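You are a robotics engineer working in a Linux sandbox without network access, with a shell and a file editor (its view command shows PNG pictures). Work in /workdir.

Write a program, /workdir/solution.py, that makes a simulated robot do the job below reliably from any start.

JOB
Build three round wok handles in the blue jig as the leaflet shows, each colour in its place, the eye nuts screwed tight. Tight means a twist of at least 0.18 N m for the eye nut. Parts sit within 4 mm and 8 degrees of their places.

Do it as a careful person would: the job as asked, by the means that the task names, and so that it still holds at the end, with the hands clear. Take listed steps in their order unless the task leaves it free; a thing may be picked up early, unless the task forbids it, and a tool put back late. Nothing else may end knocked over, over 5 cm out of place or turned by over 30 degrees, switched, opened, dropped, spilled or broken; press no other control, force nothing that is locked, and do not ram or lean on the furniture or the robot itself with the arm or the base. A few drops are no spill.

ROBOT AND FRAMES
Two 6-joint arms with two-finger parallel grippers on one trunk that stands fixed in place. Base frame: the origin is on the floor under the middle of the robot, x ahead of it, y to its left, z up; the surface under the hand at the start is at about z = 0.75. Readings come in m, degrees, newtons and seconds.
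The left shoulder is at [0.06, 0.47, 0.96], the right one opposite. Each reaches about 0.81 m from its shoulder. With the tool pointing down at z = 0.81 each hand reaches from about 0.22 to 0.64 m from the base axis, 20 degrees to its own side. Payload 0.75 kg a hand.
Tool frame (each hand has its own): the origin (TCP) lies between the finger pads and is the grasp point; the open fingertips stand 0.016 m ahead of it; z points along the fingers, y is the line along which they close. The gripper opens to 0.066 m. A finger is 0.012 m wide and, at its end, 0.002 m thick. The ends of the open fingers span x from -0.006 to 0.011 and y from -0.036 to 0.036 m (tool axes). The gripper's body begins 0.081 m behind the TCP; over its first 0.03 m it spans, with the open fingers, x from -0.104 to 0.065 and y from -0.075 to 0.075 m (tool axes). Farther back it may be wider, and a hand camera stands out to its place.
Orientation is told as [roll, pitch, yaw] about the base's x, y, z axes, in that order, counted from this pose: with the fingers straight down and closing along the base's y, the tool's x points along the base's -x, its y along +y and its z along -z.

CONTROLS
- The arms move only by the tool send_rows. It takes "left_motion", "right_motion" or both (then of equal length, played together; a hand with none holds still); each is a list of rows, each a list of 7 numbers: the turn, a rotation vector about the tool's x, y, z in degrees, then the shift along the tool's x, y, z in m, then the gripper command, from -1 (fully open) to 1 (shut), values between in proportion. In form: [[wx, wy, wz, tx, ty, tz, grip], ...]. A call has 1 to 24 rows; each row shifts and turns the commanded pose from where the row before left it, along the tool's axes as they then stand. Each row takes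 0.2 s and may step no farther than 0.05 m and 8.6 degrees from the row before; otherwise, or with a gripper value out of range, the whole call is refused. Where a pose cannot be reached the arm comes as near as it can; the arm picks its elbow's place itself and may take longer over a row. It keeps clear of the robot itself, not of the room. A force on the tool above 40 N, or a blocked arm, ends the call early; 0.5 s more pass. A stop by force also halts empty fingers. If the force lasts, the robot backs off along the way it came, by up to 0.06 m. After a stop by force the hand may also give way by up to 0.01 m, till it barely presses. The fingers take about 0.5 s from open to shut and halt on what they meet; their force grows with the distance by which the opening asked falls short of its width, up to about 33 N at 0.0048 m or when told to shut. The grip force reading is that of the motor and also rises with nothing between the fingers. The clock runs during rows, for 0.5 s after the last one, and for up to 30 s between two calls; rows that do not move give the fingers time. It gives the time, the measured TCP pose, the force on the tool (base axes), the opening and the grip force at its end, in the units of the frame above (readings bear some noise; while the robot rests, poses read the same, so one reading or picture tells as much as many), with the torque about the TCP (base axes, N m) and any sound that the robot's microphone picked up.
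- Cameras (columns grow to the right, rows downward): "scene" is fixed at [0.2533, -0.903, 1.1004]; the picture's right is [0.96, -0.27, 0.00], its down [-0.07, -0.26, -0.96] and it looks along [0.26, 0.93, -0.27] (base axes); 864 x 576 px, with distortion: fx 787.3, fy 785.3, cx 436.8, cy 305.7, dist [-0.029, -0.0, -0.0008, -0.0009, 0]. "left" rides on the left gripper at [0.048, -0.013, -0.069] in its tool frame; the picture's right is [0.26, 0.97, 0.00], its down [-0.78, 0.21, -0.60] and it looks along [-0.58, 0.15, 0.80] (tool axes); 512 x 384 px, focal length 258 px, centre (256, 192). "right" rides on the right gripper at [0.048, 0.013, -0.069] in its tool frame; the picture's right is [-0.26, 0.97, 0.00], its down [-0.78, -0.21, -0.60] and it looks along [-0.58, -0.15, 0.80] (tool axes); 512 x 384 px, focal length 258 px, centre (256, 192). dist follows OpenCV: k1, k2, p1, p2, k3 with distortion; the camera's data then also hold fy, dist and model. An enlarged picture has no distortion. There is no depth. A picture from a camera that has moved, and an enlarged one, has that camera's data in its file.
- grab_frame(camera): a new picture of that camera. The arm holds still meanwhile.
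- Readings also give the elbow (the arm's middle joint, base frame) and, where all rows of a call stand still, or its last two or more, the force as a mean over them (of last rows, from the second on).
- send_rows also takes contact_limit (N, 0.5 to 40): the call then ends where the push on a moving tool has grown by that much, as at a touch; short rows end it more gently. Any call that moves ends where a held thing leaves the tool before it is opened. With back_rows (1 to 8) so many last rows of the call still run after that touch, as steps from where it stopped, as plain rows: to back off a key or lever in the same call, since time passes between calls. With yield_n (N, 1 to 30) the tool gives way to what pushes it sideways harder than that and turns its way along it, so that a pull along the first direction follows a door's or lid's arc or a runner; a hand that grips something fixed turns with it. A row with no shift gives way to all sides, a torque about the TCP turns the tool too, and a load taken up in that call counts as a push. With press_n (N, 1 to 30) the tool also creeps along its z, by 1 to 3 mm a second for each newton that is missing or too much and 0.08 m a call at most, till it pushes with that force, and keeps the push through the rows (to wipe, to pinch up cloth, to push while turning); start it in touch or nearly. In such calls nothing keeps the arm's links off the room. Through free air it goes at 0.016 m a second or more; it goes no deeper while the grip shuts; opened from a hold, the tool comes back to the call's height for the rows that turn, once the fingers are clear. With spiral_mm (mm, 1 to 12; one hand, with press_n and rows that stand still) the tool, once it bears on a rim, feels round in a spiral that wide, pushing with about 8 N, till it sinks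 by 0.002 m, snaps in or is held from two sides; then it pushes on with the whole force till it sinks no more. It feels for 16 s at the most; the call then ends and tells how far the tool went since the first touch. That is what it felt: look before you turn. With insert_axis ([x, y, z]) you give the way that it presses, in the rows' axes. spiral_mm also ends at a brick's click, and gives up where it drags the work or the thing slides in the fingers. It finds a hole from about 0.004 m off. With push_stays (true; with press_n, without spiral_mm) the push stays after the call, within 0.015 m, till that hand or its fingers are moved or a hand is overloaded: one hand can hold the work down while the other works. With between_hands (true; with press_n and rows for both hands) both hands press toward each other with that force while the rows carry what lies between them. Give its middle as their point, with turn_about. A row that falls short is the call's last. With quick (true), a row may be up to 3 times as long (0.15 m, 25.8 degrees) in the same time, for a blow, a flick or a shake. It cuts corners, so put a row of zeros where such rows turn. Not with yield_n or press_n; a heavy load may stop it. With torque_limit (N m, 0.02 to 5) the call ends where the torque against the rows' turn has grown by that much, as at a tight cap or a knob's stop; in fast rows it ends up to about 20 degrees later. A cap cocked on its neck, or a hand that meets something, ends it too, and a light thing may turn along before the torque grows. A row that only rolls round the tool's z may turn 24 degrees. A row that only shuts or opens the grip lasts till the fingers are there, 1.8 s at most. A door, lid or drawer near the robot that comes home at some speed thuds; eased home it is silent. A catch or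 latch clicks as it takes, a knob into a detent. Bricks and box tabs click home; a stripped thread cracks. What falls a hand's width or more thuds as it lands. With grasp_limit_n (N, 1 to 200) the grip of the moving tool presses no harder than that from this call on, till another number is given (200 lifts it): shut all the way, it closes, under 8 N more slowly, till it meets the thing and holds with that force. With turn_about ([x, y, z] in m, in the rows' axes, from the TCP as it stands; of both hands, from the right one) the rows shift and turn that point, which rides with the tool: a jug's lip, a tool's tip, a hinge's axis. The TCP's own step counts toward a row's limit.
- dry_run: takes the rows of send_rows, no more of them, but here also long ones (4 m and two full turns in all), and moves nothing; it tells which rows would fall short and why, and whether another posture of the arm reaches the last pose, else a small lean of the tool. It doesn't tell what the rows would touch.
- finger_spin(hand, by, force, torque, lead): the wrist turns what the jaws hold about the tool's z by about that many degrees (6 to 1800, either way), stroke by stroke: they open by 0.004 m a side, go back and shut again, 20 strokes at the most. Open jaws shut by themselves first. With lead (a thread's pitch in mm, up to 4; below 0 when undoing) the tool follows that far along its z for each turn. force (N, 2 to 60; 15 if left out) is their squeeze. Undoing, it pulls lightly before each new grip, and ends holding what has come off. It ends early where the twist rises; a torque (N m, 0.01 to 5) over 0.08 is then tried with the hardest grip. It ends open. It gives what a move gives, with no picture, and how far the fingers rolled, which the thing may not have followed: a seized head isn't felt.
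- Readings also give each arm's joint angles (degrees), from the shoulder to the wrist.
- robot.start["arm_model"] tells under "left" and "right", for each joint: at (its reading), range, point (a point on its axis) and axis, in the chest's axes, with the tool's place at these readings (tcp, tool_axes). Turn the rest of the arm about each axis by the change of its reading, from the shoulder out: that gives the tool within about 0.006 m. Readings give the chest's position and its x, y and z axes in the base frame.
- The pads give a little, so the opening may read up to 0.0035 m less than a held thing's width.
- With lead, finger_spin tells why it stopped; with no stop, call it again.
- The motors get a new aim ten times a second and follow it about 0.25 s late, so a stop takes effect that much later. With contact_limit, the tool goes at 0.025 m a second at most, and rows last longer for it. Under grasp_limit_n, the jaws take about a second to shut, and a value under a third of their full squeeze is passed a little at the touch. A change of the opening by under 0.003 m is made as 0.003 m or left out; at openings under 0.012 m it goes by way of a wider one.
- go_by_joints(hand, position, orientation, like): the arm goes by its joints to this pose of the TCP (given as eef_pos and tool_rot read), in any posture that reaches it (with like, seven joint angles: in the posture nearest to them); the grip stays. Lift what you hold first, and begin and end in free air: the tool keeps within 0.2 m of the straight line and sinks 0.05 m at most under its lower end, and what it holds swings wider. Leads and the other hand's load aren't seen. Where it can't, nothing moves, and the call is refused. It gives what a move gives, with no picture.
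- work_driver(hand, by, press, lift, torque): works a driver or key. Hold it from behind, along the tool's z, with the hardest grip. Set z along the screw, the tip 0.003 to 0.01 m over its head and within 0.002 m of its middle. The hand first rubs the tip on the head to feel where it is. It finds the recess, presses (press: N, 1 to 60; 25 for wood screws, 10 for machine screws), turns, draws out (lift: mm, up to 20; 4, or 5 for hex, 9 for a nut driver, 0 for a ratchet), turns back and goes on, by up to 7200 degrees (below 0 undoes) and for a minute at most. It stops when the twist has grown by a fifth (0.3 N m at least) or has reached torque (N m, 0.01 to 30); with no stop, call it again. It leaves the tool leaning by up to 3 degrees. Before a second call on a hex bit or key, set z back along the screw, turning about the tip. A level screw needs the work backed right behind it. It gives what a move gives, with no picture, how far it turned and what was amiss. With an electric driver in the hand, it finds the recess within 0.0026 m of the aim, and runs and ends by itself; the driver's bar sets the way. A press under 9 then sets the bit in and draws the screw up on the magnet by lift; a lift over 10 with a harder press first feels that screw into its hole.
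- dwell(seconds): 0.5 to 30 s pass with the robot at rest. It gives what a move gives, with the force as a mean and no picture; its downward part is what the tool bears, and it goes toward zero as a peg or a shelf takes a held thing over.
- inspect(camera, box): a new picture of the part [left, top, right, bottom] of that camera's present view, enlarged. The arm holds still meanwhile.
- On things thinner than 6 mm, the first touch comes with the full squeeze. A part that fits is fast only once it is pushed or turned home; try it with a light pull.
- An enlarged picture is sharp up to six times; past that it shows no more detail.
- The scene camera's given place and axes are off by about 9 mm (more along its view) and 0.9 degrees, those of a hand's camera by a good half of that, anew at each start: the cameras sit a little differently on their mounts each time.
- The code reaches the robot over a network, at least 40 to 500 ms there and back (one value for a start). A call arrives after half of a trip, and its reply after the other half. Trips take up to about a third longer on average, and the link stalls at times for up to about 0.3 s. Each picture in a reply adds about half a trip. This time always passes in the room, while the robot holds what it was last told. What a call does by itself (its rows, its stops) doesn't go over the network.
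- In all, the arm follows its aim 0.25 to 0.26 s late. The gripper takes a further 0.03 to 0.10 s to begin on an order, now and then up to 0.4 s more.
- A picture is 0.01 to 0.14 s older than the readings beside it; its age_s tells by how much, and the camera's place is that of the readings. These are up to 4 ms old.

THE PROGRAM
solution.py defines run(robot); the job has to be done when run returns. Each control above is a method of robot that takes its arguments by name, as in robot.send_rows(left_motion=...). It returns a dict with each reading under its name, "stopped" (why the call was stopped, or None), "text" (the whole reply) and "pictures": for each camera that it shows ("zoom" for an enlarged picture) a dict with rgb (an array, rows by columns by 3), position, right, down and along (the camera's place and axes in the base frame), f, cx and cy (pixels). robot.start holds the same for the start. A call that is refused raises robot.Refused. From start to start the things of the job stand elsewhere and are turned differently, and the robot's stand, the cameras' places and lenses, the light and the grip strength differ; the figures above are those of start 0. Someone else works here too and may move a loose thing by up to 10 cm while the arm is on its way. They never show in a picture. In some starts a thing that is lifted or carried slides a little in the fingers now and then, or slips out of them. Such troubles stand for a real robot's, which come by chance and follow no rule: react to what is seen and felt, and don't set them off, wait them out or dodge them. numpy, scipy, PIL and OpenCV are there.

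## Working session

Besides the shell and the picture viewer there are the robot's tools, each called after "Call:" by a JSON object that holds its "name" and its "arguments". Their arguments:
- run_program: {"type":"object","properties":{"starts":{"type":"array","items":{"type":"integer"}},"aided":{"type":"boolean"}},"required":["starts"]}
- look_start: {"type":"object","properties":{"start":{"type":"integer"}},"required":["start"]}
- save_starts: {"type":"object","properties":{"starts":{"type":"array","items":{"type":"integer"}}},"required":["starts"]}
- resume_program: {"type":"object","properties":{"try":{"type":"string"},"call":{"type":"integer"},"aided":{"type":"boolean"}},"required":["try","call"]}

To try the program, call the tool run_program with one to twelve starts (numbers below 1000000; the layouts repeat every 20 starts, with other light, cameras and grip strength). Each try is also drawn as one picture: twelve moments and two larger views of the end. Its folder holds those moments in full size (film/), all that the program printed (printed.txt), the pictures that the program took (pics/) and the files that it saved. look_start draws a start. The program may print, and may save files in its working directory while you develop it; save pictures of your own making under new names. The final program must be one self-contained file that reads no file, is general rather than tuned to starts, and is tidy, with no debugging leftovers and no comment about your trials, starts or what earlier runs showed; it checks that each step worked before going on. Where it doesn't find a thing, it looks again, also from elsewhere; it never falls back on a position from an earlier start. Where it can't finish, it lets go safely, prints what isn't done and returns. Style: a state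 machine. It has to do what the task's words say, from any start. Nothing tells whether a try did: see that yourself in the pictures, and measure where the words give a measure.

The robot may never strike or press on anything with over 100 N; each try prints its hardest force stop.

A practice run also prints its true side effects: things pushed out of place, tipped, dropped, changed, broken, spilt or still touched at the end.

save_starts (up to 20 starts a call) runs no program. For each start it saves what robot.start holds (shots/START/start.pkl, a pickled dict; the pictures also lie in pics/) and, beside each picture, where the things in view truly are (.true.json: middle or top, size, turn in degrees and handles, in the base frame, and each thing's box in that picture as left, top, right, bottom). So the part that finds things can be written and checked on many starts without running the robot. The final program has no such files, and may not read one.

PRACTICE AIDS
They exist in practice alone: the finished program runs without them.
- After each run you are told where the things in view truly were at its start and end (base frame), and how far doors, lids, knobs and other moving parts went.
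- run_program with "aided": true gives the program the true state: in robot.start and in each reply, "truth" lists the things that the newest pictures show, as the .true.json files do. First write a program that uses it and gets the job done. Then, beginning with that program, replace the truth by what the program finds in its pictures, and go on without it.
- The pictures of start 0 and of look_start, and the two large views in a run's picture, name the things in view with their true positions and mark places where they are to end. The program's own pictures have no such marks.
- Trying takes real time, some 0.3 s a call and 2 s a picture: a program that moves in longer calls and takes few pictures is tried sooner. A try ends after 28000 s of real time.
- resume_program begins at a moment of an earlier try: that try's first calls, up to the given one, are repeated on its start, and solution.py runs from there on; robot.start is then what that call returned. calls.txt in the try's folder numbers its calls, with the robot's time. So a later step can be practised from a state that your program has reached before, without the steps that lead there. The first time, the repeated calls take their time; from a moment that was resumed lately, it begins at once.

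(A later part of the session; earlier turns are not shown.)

View /workdir/v/scenes0.png

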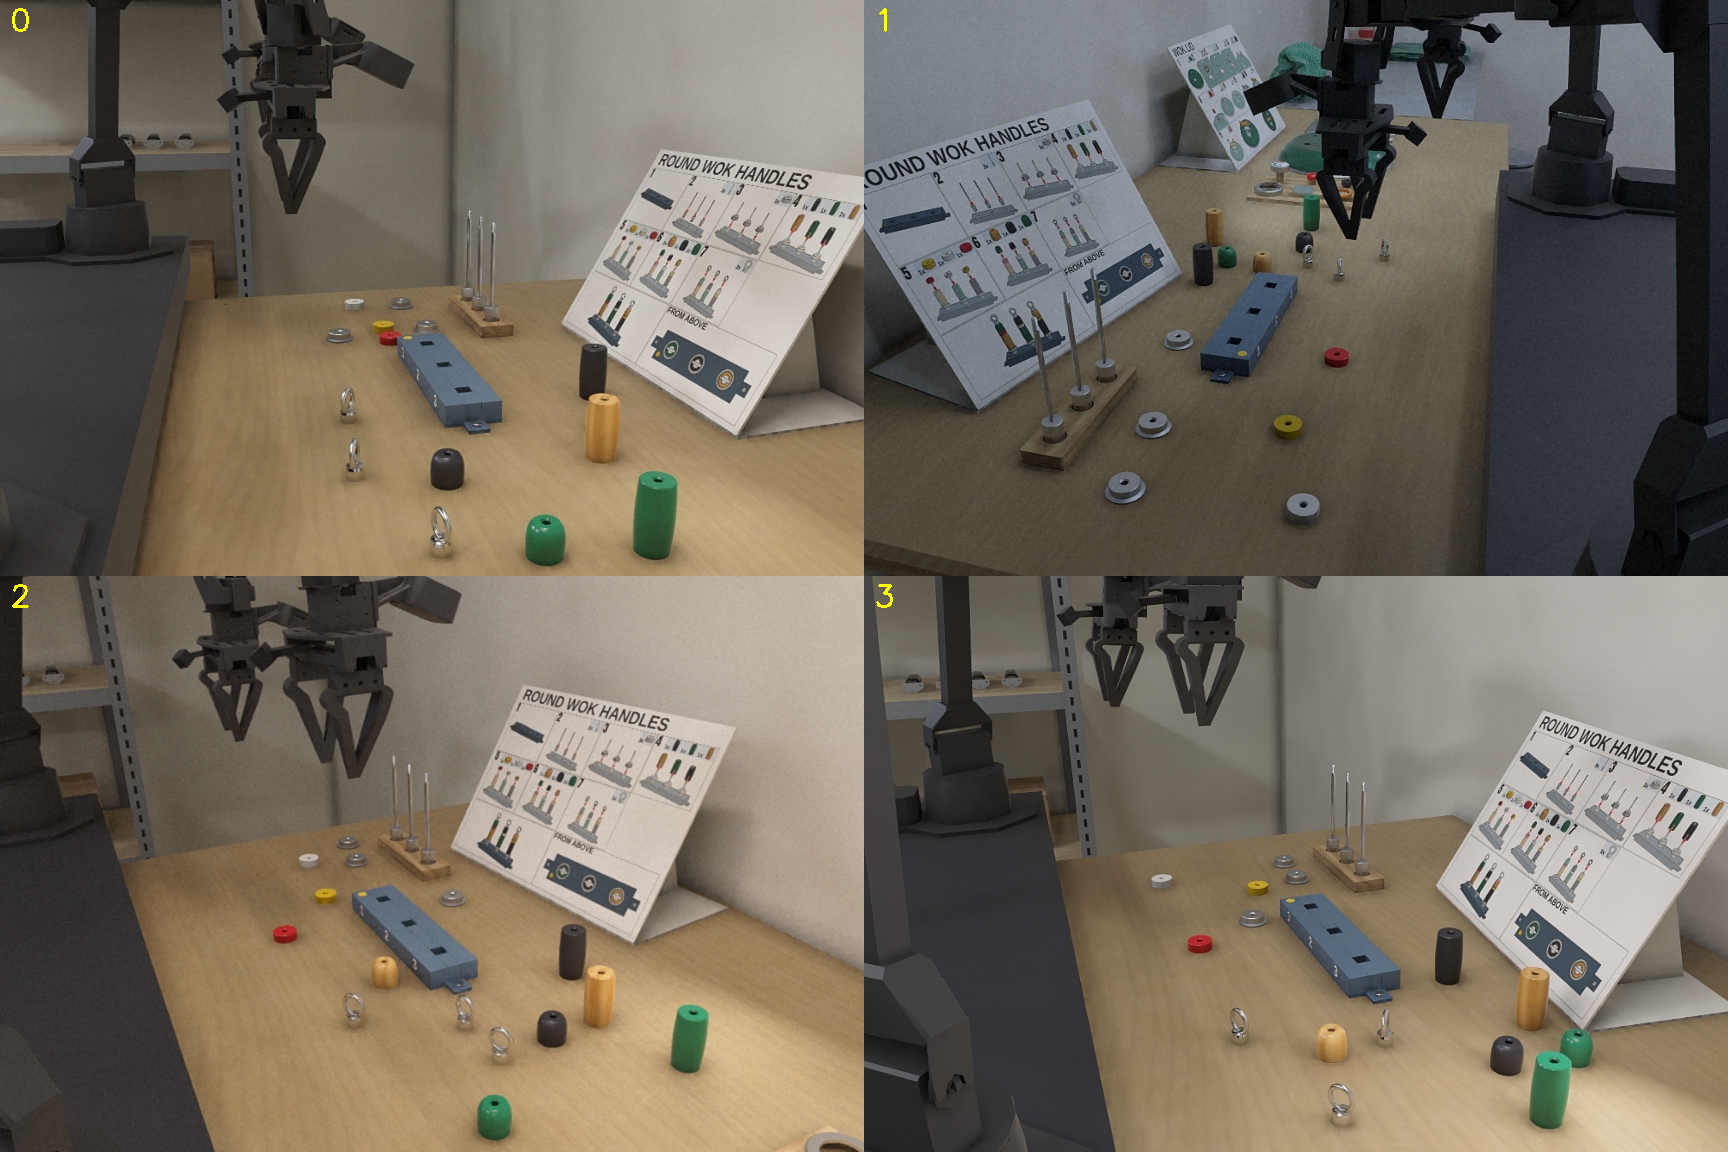

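View /workdir/v/scenes1.png

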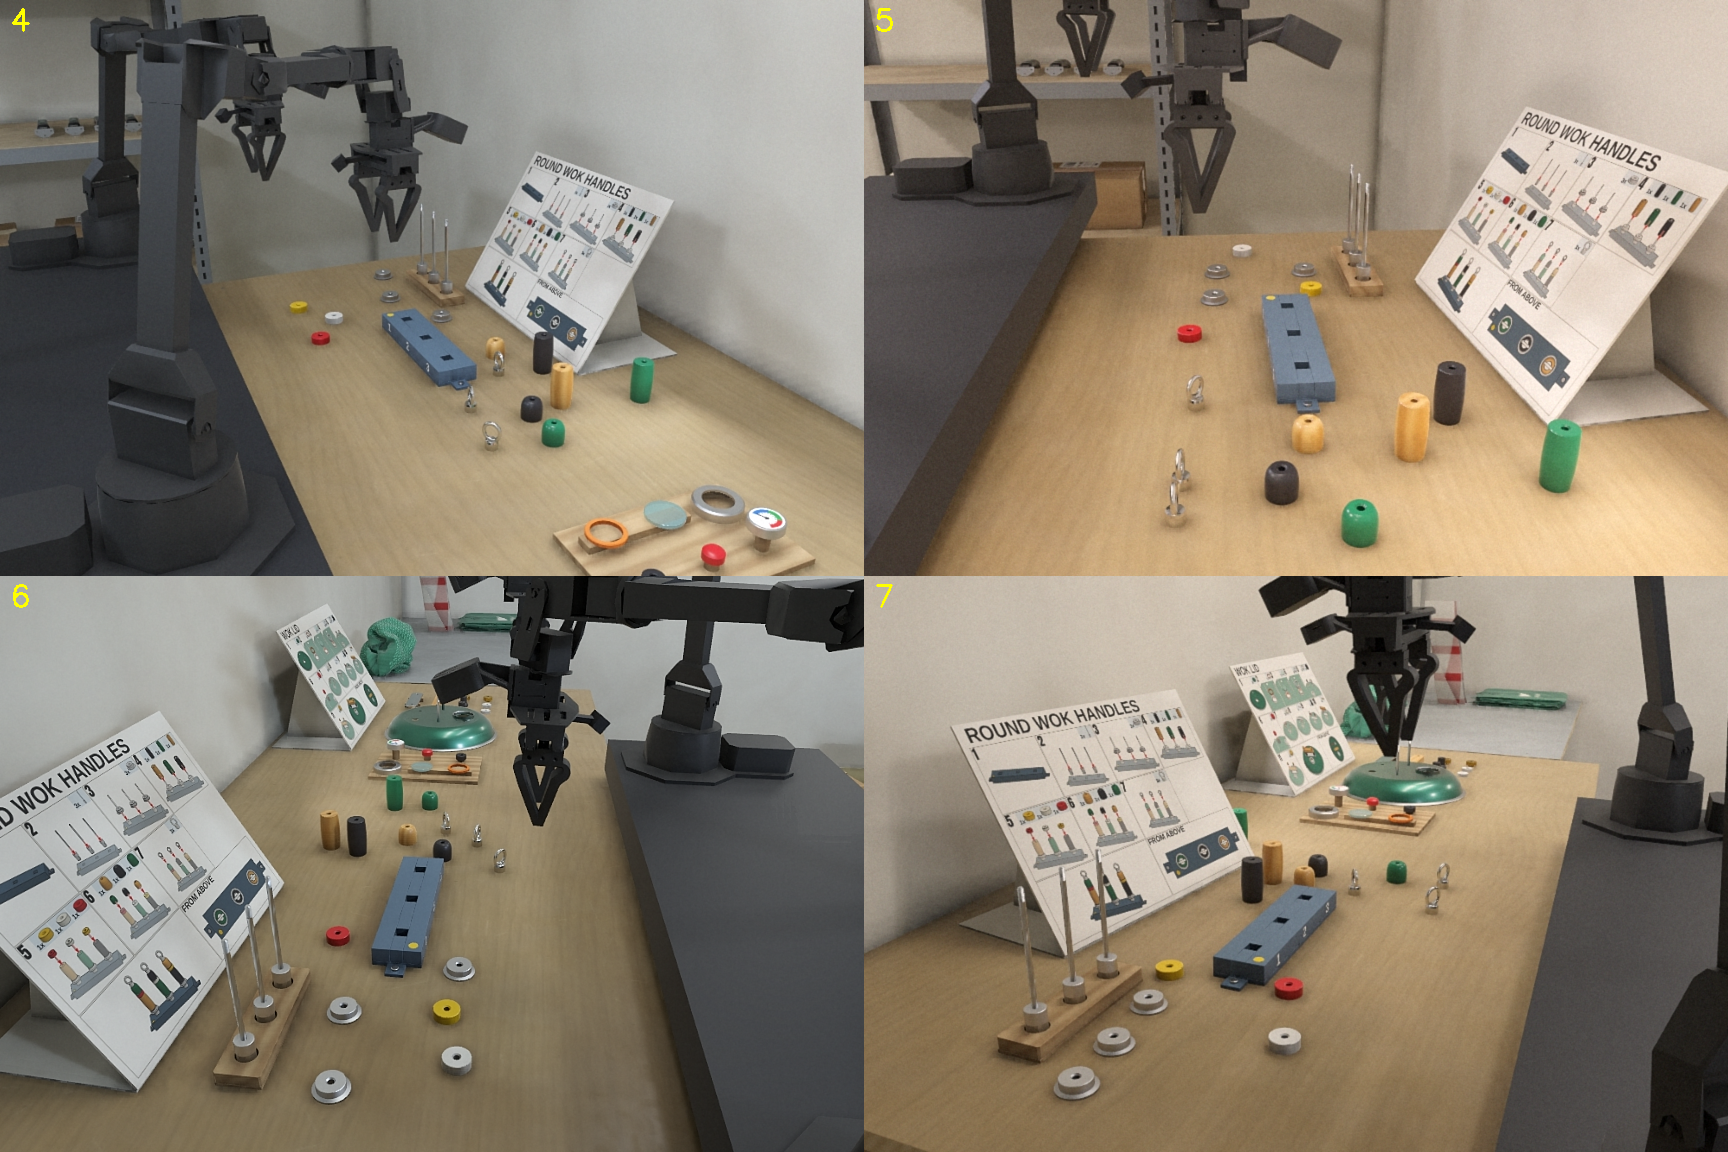

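View /workdir/v/scenes3.png

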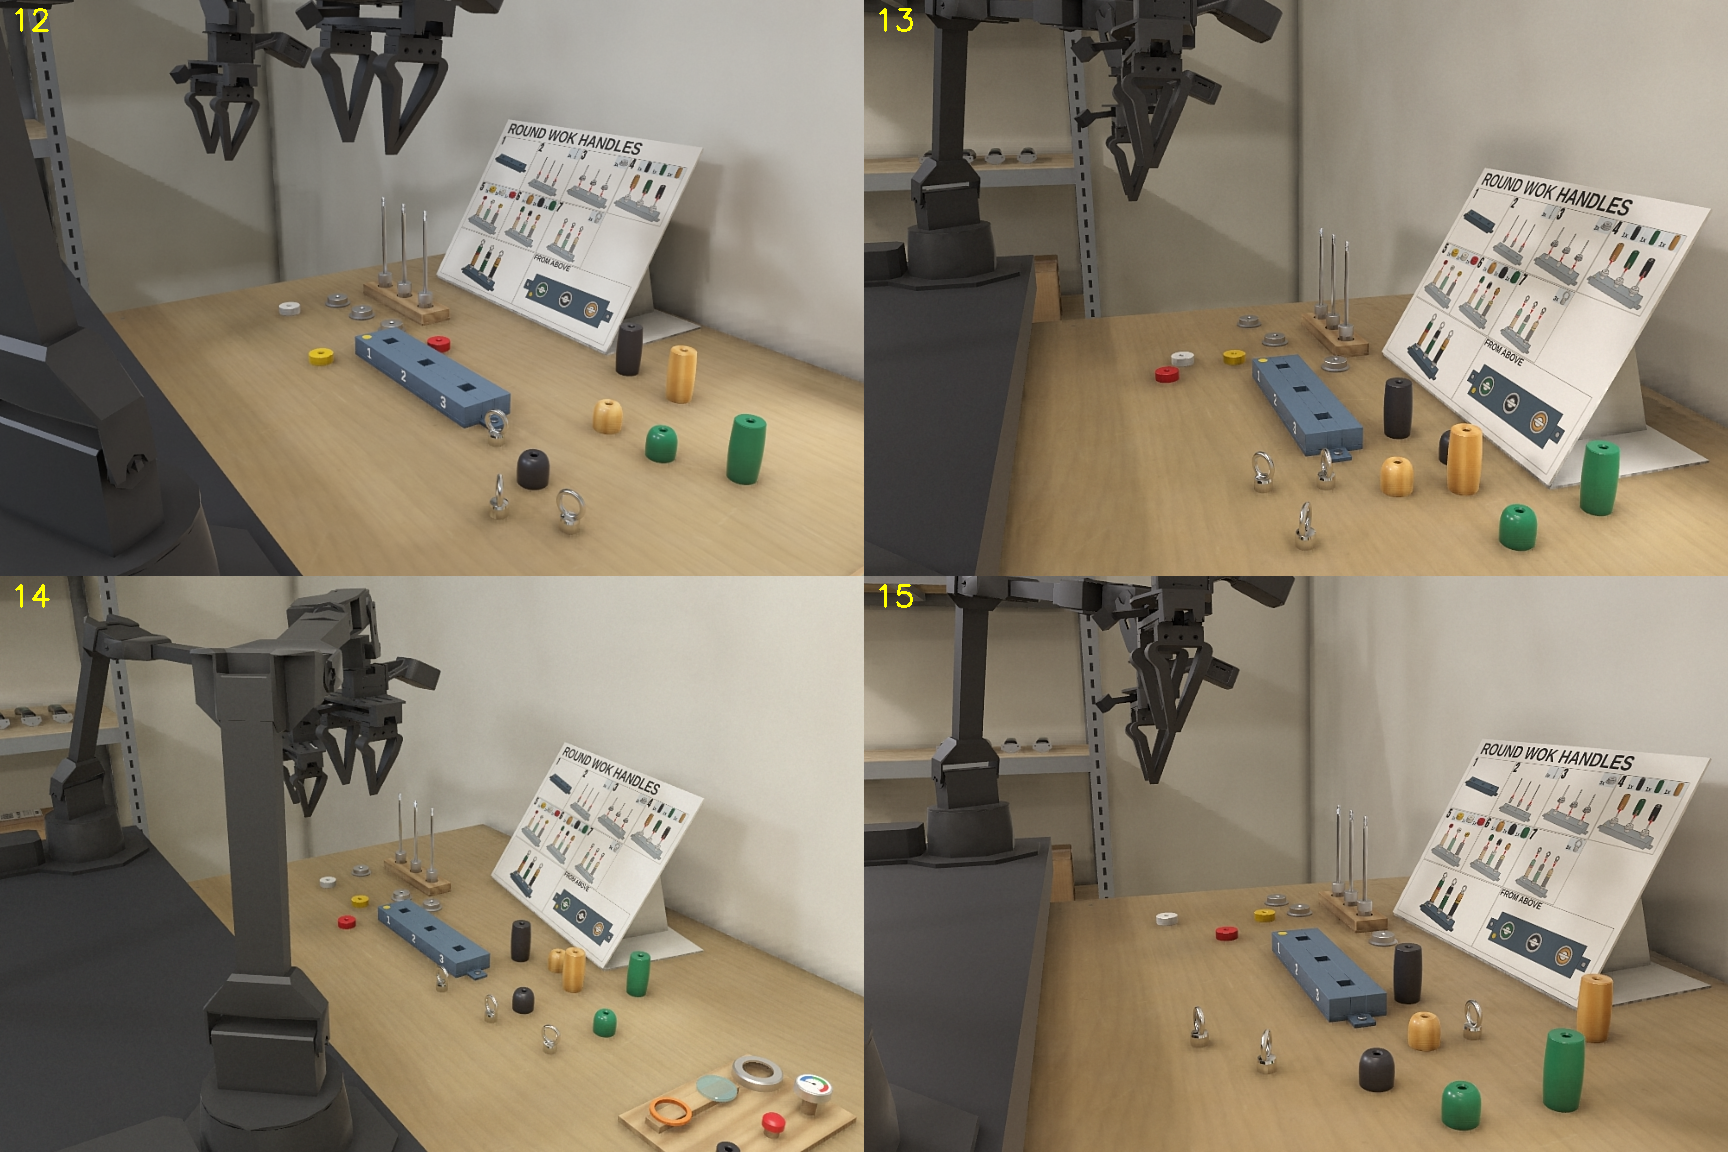

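```bash
cd /workdir; python3 -c "
import pickle, numpy as np
np.set_printoptions(precision=3,suppress=True)
for i in range(20):
    s=pickle.load(open(f'shots/{i}/start.pkl','rb'))
    p=s['pictures']
    print(i, p['scene']['position'], p['scene']['along'], p['scene']['f'], p['left']['f'], p['right']['f'], s['left_eef_pos'], s['right_eef_pos'], s['chest position'], s['arm_model']['left']['point'][1])
"
cat > solution.py <<'EOF'
import numpy as np, pickle
def run(robot):
    print([m for m in dir(robot) if not m.startswith('_')])
    print(robot.start.get('truth'))
    for box in ([550,140,864,350],[620,140,760,240],[730,170,864,280],[590,210,730,330],[560,270,800,440]):
        r=robot.inspect(camera='scene', box=box)
        print({k:(v if k!='pictures' else {c:{kk:(vv.shape if kk=='rgb' else vv) for kk,vv in p.items()} for c,p in v.items()}) for k,v in r.items() if k!='truth'})
    r=robot.inspect(camera='scene', box=[440,200,530,345])
    r=robot.inspect(camera='scene', box=[380,320,520,440])
    r=robot.inspect(camera='scene', box=[320,380,470,570])
    r=robot.inspect(camera='scene', box=[320,290,440,350])
    r=robot.inspect(camera='scene', box=[230,90,360,230])
    r=robot.inspect(camera='left', box=[200,200,320,330])
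    r=robot.send_rows(left_motion=[[0,0,0,0,0,0.02,1]]*3)
    print({k:(v if k!='pictures' else list(v)) for k,v in r.items() if k!='truth'})
    r=robot.grab_frame(camera='left')
    print({k:(v if k!='pictures' else list(v)) for k,v in r.items() if k!='truth'})
    r=robot.dry_run(left_motion=[[0,0,0,-0.5,0,0.02,1]])
    print({k:(v if k!='pictures' else list(v)) for k,v in r.items() if k!='truth'})
EOF
```

```text
0 [ 0.253 -0.903  1.1  ] [ 0.262  0.927 -0.269] 787.3 258.4 258.4 [0.3202, 0.1509, 1.0517] [0.3217, -0.148, 1.0067] [-0.0, -0.0002, 0.9602] [0.06, 0.47, 0.0]
1 [0.219 0.831 1.272] [ 0.201 -0.865 -0.46 ] 743.9 258.4 258.4 [0.33, 0.1286, 0.9953] [0.2741, -0.0937, 1.0717] [0.0, 0.0001, 0.9601] [0.06, 0.47, 0.0]
2 [ 0.124 -0.838  1.229] [ 0.401  0.816 -0.417] 750.7 258.4 258.4 [0.3358, 0.1125, 1.034] [0.3471, -0.2337, 1.066] [0.0001, -0.0002, 0.9599] [0.06, 0.47, 0.0]
3 [ 0.149 -0.899  1.208] [ 0.298  0.883 -0.363] 787.3 258.4 258.4 [0.2708, 0.103, 1.0699] [0.3086, -0.1739, 1.095] [0.0, 0.0001, 0.96] [0.06, 0.47, 0.0]
4 [ 0.057 -1.124  1.316] [ 0.387  0.845 -0.368] 787.3 258.4 258.4 [0.2763, 0.0885, 1.0586] [0.3709, -0.1937, 1.0284] [-0.0001, -0.0, 0.96] [0.06, 0.47, 0.0]
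5 [ 0.403 -0.853  1.179] [ 0.115  0.915 -0.386] 736.3 258.4 258.4 [0.2662, 0.1156, 1.0857] [0.3948, -0.2242, 1.0142] [-0.0, -0.0001, 0.96] [0.06, 0.47, 0.0]
6 [0.365 0.765 1.279] [ 0.096 -0.861 -0.499] 674.6 258.4 258.4 [0.3369, 0.11, 0.9966] [0.3577, -0.2174, 1.0604] [0.0002, 0.0, 0.96] [0.06, 0.47, 0.0]
7 [0.15  0.828 1.177] [ 0.337 -0.878 -0.341] 787.3 258.4 258.4 [0.3217, 0.1478, 1.056] [0.4438, -0.2618, 1.0009] [-0.0001, 0.0, 0.9601] [0.06, 0.47, 0.0]
8 [0.35  1.149 1.163] [ 0.083 -0.966 -0.247] 787.3 258.4 258.4 [0.3494, 0.6877, 0.9901] [0.3213, -0.1498, 1.022] [-0.0001, -0.0001, 0.9601] [0.06, 0.47, 0.0]
9 [ 0.19  -0.844  1.195] [ 0.333  0.862 -0.383] 772.6 258.4 258.4 [0.3375, 0.1068, 1.0311] [0.3761, -0.1829, 1.0174] [-0.0001, 0.0001, 0.96] [0.06, 0.47, 0.0]
10 [0.048 1.046 1.234] [ 0.382 -0.868 -0.318] 787.3 258.4 258.4 [0.3452, 0.0798, 1.0096] [0.3695, -0.1949, 0.9893] [-0.0002, 0.0, 0.9601] [0.06, 0.47, 0.0]
11 [ 0.05  -0.783  1.234] [ 0.505  0.736 -0.451] 787.3 258.4 258.4 [0.3299, 0.1284, 1.0025] [0.3626, -0.2089, 1.0451] [0.0, 0.0001, 0.9601] [0.06, 0.47, 0.0]
12 [ 0.015 -0.858  1.154] [ 0.535  0.779 -0.327] 776.8 258.4 258.4 [0.3424, 0.0888, 1.0245] [0.3356, -0.3058, 1.0824] [0.0001, -0.0, 0.96] [0.06, 0.47, 0.0]
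13 [ 0.246 -0.877  1.118] [ 0.279  0.922 -0.27 ] 787.3 258.4 258.4 [0.33, 0.129, 1.0076] [0.3173, -0.1581, 1.071] [0.0001, 0.0001, 0.9599] [0.06, 0.47, 0.0]
14 [-0.144 -1.035  1.339] [ 0.487  0.789 -0.374] 787.3 258.4 258.4 [0.3385, 0.1038, 0.9883] [0.3041, -0.1819, 1.0952] [0.0001, 0.0, 0.96] [0.06, 0.47, 0.0]
15 [ 0.241 -0.871  1.075] [ 0.259  0.937 -0.235] 787.3 258.4 258.4 [0.3286, 0.132, 0.9929] [0.3212, -0.1499, 1.0667] [0.0001, -0.0001, 0.96] [0.06, 0.47, 0.0]
16 [0.048 1.061 1.287] [ 0.345 -0.873 -0.344] 787.3 258.4 258.4 [0.3955, 0.1351, 0.9671] [0.3104, -0.1709, 1.0515] [0.0, 0.0002, 0.96] [0.06, 0.47, 0.0]
17 [ 0.388 -0.837  1.28 ] [ 0.113  0.86  -0.498] 653.0 258.4 258.4 [0.3345, 0.1162, 1.0047] [0.3155, -0.1616, 1.0365] [0.0001, -0.0001, 0.9599] [0.06, 0.47, 0.0]
18 [ 0.344 -0.924  1.069] [ 0.156  0.967 -0.202] 787.3 258.4 258.4 [0.2714, 0.1029, 1.064] [0.3266, -0.1365, 0.9888] [0.0, 0.0001, 0.96] [0.06, 0.47, 0.0]
19 [0.204 0.843 1.137] [ 0.27  -0.911 -0.311] 779.8 258.4 258.4 [0.2712, 0.1017, 1.0779] [0.3497, -0.2301, 1.0403] [0.0, 0.0, 0.96] [0.06, 0.47, 0.0]
```

Call:
{"name": "run_program", "arguments": {"starts": [0], "aided": true}}

```text
start 0: the program ran to its end; ended at 9 s after 14 calls; force stops 0; side effects: none; picture: runs/002_start0/film.png
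truly, at the start (base frame, m): socket rod middle [0.623, 0.285, 0.834], turned -90.0 degrees; flame guard middle [0.521, 0.33, 0.756], turned -104.0 degrees; beech long grip middle [0.597, -0.258, 0.781], turned -105.0 degrees; red grip band middle [0.467, 0.146, 0.756], turned -98.0 degrees; green grip end middle [0.48, -0.403, 0.765], turned -107.0 degrees; socket rod middle [0.623, 0.225, 0.834], turned -90.0 degrees; flame guard middle [0.399, 0.179, 0.756], turned -61.0 degrees; green long grip middle [0.564, -0.418, 0.781], turned -58.0 degrees; white grip band middle [0.445, 0.338, 0.756], turned -80.0 degrees; black grip end middle [0.437, -0.272, 0.765], turned -103.0 degrees; socket rod middle [0.623, 0.165, 0.834], turned -90.0 degrees; flame guard middle [0.53, 0.192, 0.756], turned -102.0 degrees; black long grip middle [0.657, -0.11, 0.781], turned -70.0 degrees; yellow grip band middle [0.467, 0.201, 0.756], turned -92.0 degrees; beech grip end middle [0.626, -0.196, 0.765], turned -127.0 degrees; eye nut middle [0.369, -0.112, 0.77], turned -124.0 degrees
truly, at the end (base frame, m): socket rod middle [0.623, 0.285, 0.834], turned -90.0 degrees; flame guard middle [0.521, 0.33, 0.756], turned -104.0 degrees; beech long grip middle [0.597, -0.258, 0.781], turned -105.0 degrees; red grip band middle [0.467, 0.146, 0.756], turned -98.0 degrees; green grip end middle [0.48, -0.403, 0.765], turned -107.0 degrees; socket rod middle [0.623, 0.225, 0.834], turned -90.0 degrees; flame guard middle [0.399, 0.179, 0.756], turned -61.0 degrees; green long grip middle [0.564, -0.418, 0.781], turned -58.0 degrees; white grip band middle [0.445, 0.338, 0.756], turned -80.0 degrees; black grip end middle [0.437, -0.272, 0.765], turned -103.0 degrees; socket rod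 middle [0.623, 0.165, 0.834], turned -90.0 degrees; flame guard middle [0.53, 0.192, 0.756], turned -102.0 degrees; black long grip middle [0.657, -0.11, 0.781], turned -70.0 degrees; yellow grip band middle [0.467, 0.201, 0.756], turned -92.0 degrees; beech grip end middle [0.626, -0.196, 0.765], turned -127.0 degrees; eye nut middle [0.369, -0.112, 0.77], turned -124.0 degrees
 458.9, 'age_s': 0.021, 'rgb': (576, 864, 3)}}}
{'stopped': None, 'text': '3.35 times; it has an f, cx and cy of its own', '3.35 times; it has an f, cx and cy of its own': '', 'pictures': {'zoom': {'position': array([ 0.2533, -0.903 ,  1.1004]), 'right': array([ 0.9622, -0.2724,  0.    ]), 'down': array([-0.0733, -0.259 , -0.9631]), 'along': array([ 0.2624,  0.9267, -0.2691]), 'f': 2638.5, 'cx': -388.7, 'cy': 120.3, 'age_s': 0.028, 'rgb': (576, 864, 3)}}}
{'stopped': None, 'text': "clock: 7.8\nleft_eef_pos: [0.3195, 0.1521, 0.9969]\nleft_tool_rot: [0.1, -0.1, 0.0]\nleft_wrist_force: [3.2, -3.3, 5.5]\nleft_moment: [0.24, 0.22, 0.0]\nleft_gripper_width: 0.0\nleft_grasp_force: 24.8\nleft_joint angles: [50.8, 10.7, 0.0, 88.3, -0.1, 81.0, 50.8]\nleft_elbow: [0.1319, 0.3808, 1.2441]\nright_eef_pos: [0.3217, -0.1478, 1.007]\nright_tool_rot: [-0.4, 0.3, 0.1]\nright_wrist_force: [-0.4, -0.6, -1.1]\nright_moment: [0.1, -0.04, 0.02]\nright_gripper_width: 0.066\nright_grasp_force: 0.0\nright_joint angles: [50.9, 11.6, 0.0, 85.1, 0.0, 83.8, 50.7]\nright_elbow: [0.135, -0.378, 1.242]\nleft joints allow a turn about the tool's z of: [220.0, -120.0]\nchest position: [-0.0, -0.0002, 0.9602]\nchest axes: [[1.0, 0.0, 0.0], [0.0, 1.0, 0.0], [0.0, 0.0, 1.0]]", 'clock': 7.8, 'left_eef_pos': [0.3195, 0.1521, 0.9969], 'left_tool_rot': [0.1, -0.1, 0.0], 'left_wrist_force': [3.2, -3.3, 5.5], 'left_moment': [0.24, 0.22, 0.0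], 'left_gripper_width': 0.0, 'left_grasp_force': 24.8, 'left_joint angles': [50.8, 10.7, 0.0, 88.3, -0.1, 81.0, 50.8], 'left_elbow': [0.1319, 0.3808, 1.2441], 'right_eef_pos': [0.3217, -0.1478, 1.007], 'right_tool_rot': [-0.4, 0.3, 0.1], 'right_wrist_force': [-0.4, -0.6, -1.1], 'right_moment': [0.1, -0.04, 0.02], 'right_gripper_width': 0.066, 'right_grasp_force': 0.0, 'right_joint angles': [50.9, 11.6, 0.0, 85.1, 0.0, 83.8, 50.7], 'right_elbow': [0.135, -0.378, 1.242], "left joints allow a turn about the tool's z of": [220.0, -120.0], 'chest position': [-0.0, -0.0002, 0.9602], 'chest axes': [[1.0, 0.0, 0.0], [0.0, 1.0, 0.0], [0.0, 0.0, 1.0]], 'pictures': []}
{'stopped': None, 'text': 'taken', 'taken': '', 'pictures': ['left']}
{'stopped': None, 'text': 'left hand would fall short: row 1 (row 1: the arm is stretched; short by 0.3 m and 0.0 degrees; no clear posture reaches the last pose from here)', 'left hand would fall short': 'row 1 (row 1: the arm is stretched; short by 0.3 m and 0.0 degrees; no clear posture reaches the last pose from here)', 'pictures': []}
```

```bash
cd /workdir; ls runs/002_start0 runs/002_start0/pics; cat runs/002_start0/calls.txt; head -c 1500 runs/002_start0/printed.txt
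```

```text
runs/002_start0:
calls.txt
film
film.png
pics
printed.txt
solution.py

runs/002_start0/pics:
000_left.json
000_left.png
000_right.json
000_right.png
000_scene.json
000_scene.png
001_zoom.json
001_zoom.png
002_zoom.json
002_zoom.png
003_zoom.json
003_zoom.png
004_zoom.json
004_zoom.png
005_zoom.json
005_zoom.png
006_zoom.json
006_zoom.png
007_zoom.json
007_zoom.png
008_zoom.json
008_zoom.png
009_zoom.json
009_zoom.png
010_zoom.json
010_zoom.png
012_zoom.json
012_zoom.png
014_left.json
014_left.png
1 0.3 s inspect
2 0.8 s inspect
3 1.6 s inspect
4 2.1 s inspect
5 2.7 s inspect
6 3.3 s inspect
7 3.9 s inspect
8 4.4 s inspect
9 4.9 s inspect
10 5.5 s inspect
11 6.1 s inspect
12 7.8 s send_rows
13 8.1 s grab_frame
14 8.7 s dry_run
['Refused', 'start']
[{'name': 'socket rod', 'centre': [0.623, 0.285, 0.834], 'size': [0.022, 0.022, 0.16], 'yaw': -90.0, 'tilt': 0, 'foot_top_z': [0.754, 0.914]}, {'name': 'flame guard', 'centre': [0.521, 0.33, 0.756], 'size': [0.04, 0.038, 0.012], 'yaw': -104.0, 'tilt': 0, 'foot_top_z': [0.75, 0.762]}, {'name': 'beech long grip', 'centre': [0.597, -0.258, 0.781], 'size': [0.032, 0.03, 0.062], 'yaw': -105.0, 'tilt': 0, 'foot_top_z': [0.75, 0.812]}, {'name': 'red grip band', 'centre': [0.467, 0.146, 0.756], 'size': [0.032, 0.03, 0.012], 'yaw': -98.0, 'tilt': 0, 'foot_top_z': [0.75, 0.762]}, {'name': 'green grip end', 'centre': [0.48, -0.403, 0.765], 'size': [0.032, 0.03, 0.03], 'yaw': -107.0, 'tilt': 0, 'foot_top_z': [0.75, 0.78]}, {'name': 'socket rod', 'centre': [0.623, 0.225, 0.834], 'size': [0.022, 0.022, 0.16], 'yaw': -90.0, 'tilt': 0, 'foot_top_z': [0.754, 0.914]}, {'name': 'flame guard', 'centre': [0.399, 0.179, 0.756], 'size': [0.04, 0.038, 0.012], 'yaw': -61.0, 'tilt': 0, 'foot_top_z': [0.75, 0.762]}, {'name': 'green long grip',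 'centre': [0.564, -0.418, 0.781], 'size': [0.032, 0.03, 0.062], 'yaw': -58.0, 'tilt': 0, 'foot_top_z': [0.75, 0.812]}, {'name': 'white grip band', 'centre': [0.445, 0.338, 0.756], 'size': [0.032, 0.03, 0.012], 'yaw': -80.0, 'tilt': 0, 'foot_top_z': [0.75, 0.762]}, {'name': 'black grip end', 'centre': [0.437, -0.272, 0.765], 'size': [0.032, 0.03, 0.03], 'yaw': -103.0, 'tilt': 0, 'foot_top_z': [0.75, 0.78]}, {'name': 'socket rod', 'centre': [0.
```

View /workdir/runs/002_start0/pics/001_zoom.png

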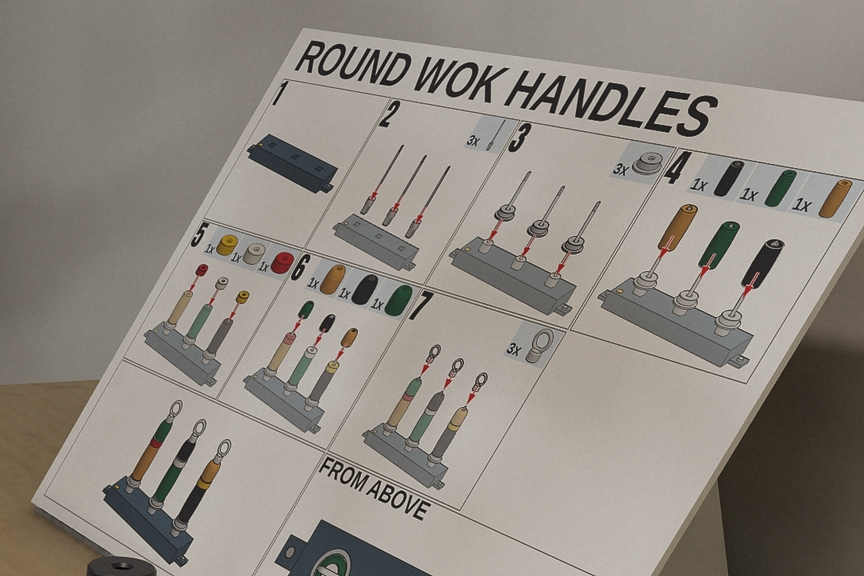

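```bash
cd /workdir; cat > mont.py <<'EOF'
import sys, cv2, numpy as np
def mont(paths, out, cols=2, w=None, label=True):
    ims=[cv2.imread(p) if isinstance(p,str) else p for p in paths]
    if w: ims=[cv2.resize(i,(w,int(i.shape[0]*w/i.shape[1])),interpolation=cv2.INTER_AREA if i.shape[1]>w else cv2.INTER_CUBIC) for i in ims]
    H=max(i.shape[0] for i in ims); W=max(i.shape[1] for i in ims)
    rows=(len(ims)+cols-1)//cols
    M=np.zeros((rows*H,cols*W,3),np.uint8)
    for k,i in enumerate(ims):
        i=i.copy()
        if label and isinstance(paths[k],str): cv2.putText(i,paths[k].split('/')[-1][:-4],(4,14),0,0.5,(0,255,255),1)
        M[(k//cols)*H:(k//cols)*H+i.shape[0],(k%cols)*W:(k%cols)*W+i.shape[1]]=i
    cv2.imwrite(out,M)
if __name__=='__main__':
    mont(sys.argv[4:],sys.argv[1],int(sys.argv[2]),int(sys.argv[3]) or None)
EOF
P=runs/002_start0/pics; python3 mont.py v/a.png 2 0 $P/00[2-5]_zoom.png;  python3 mont.py v/b.png 2 0 $P/00[6-9]_zoom.png $P/010_zoom.png $P/012_zoom.png
```

```text
(no output)
```

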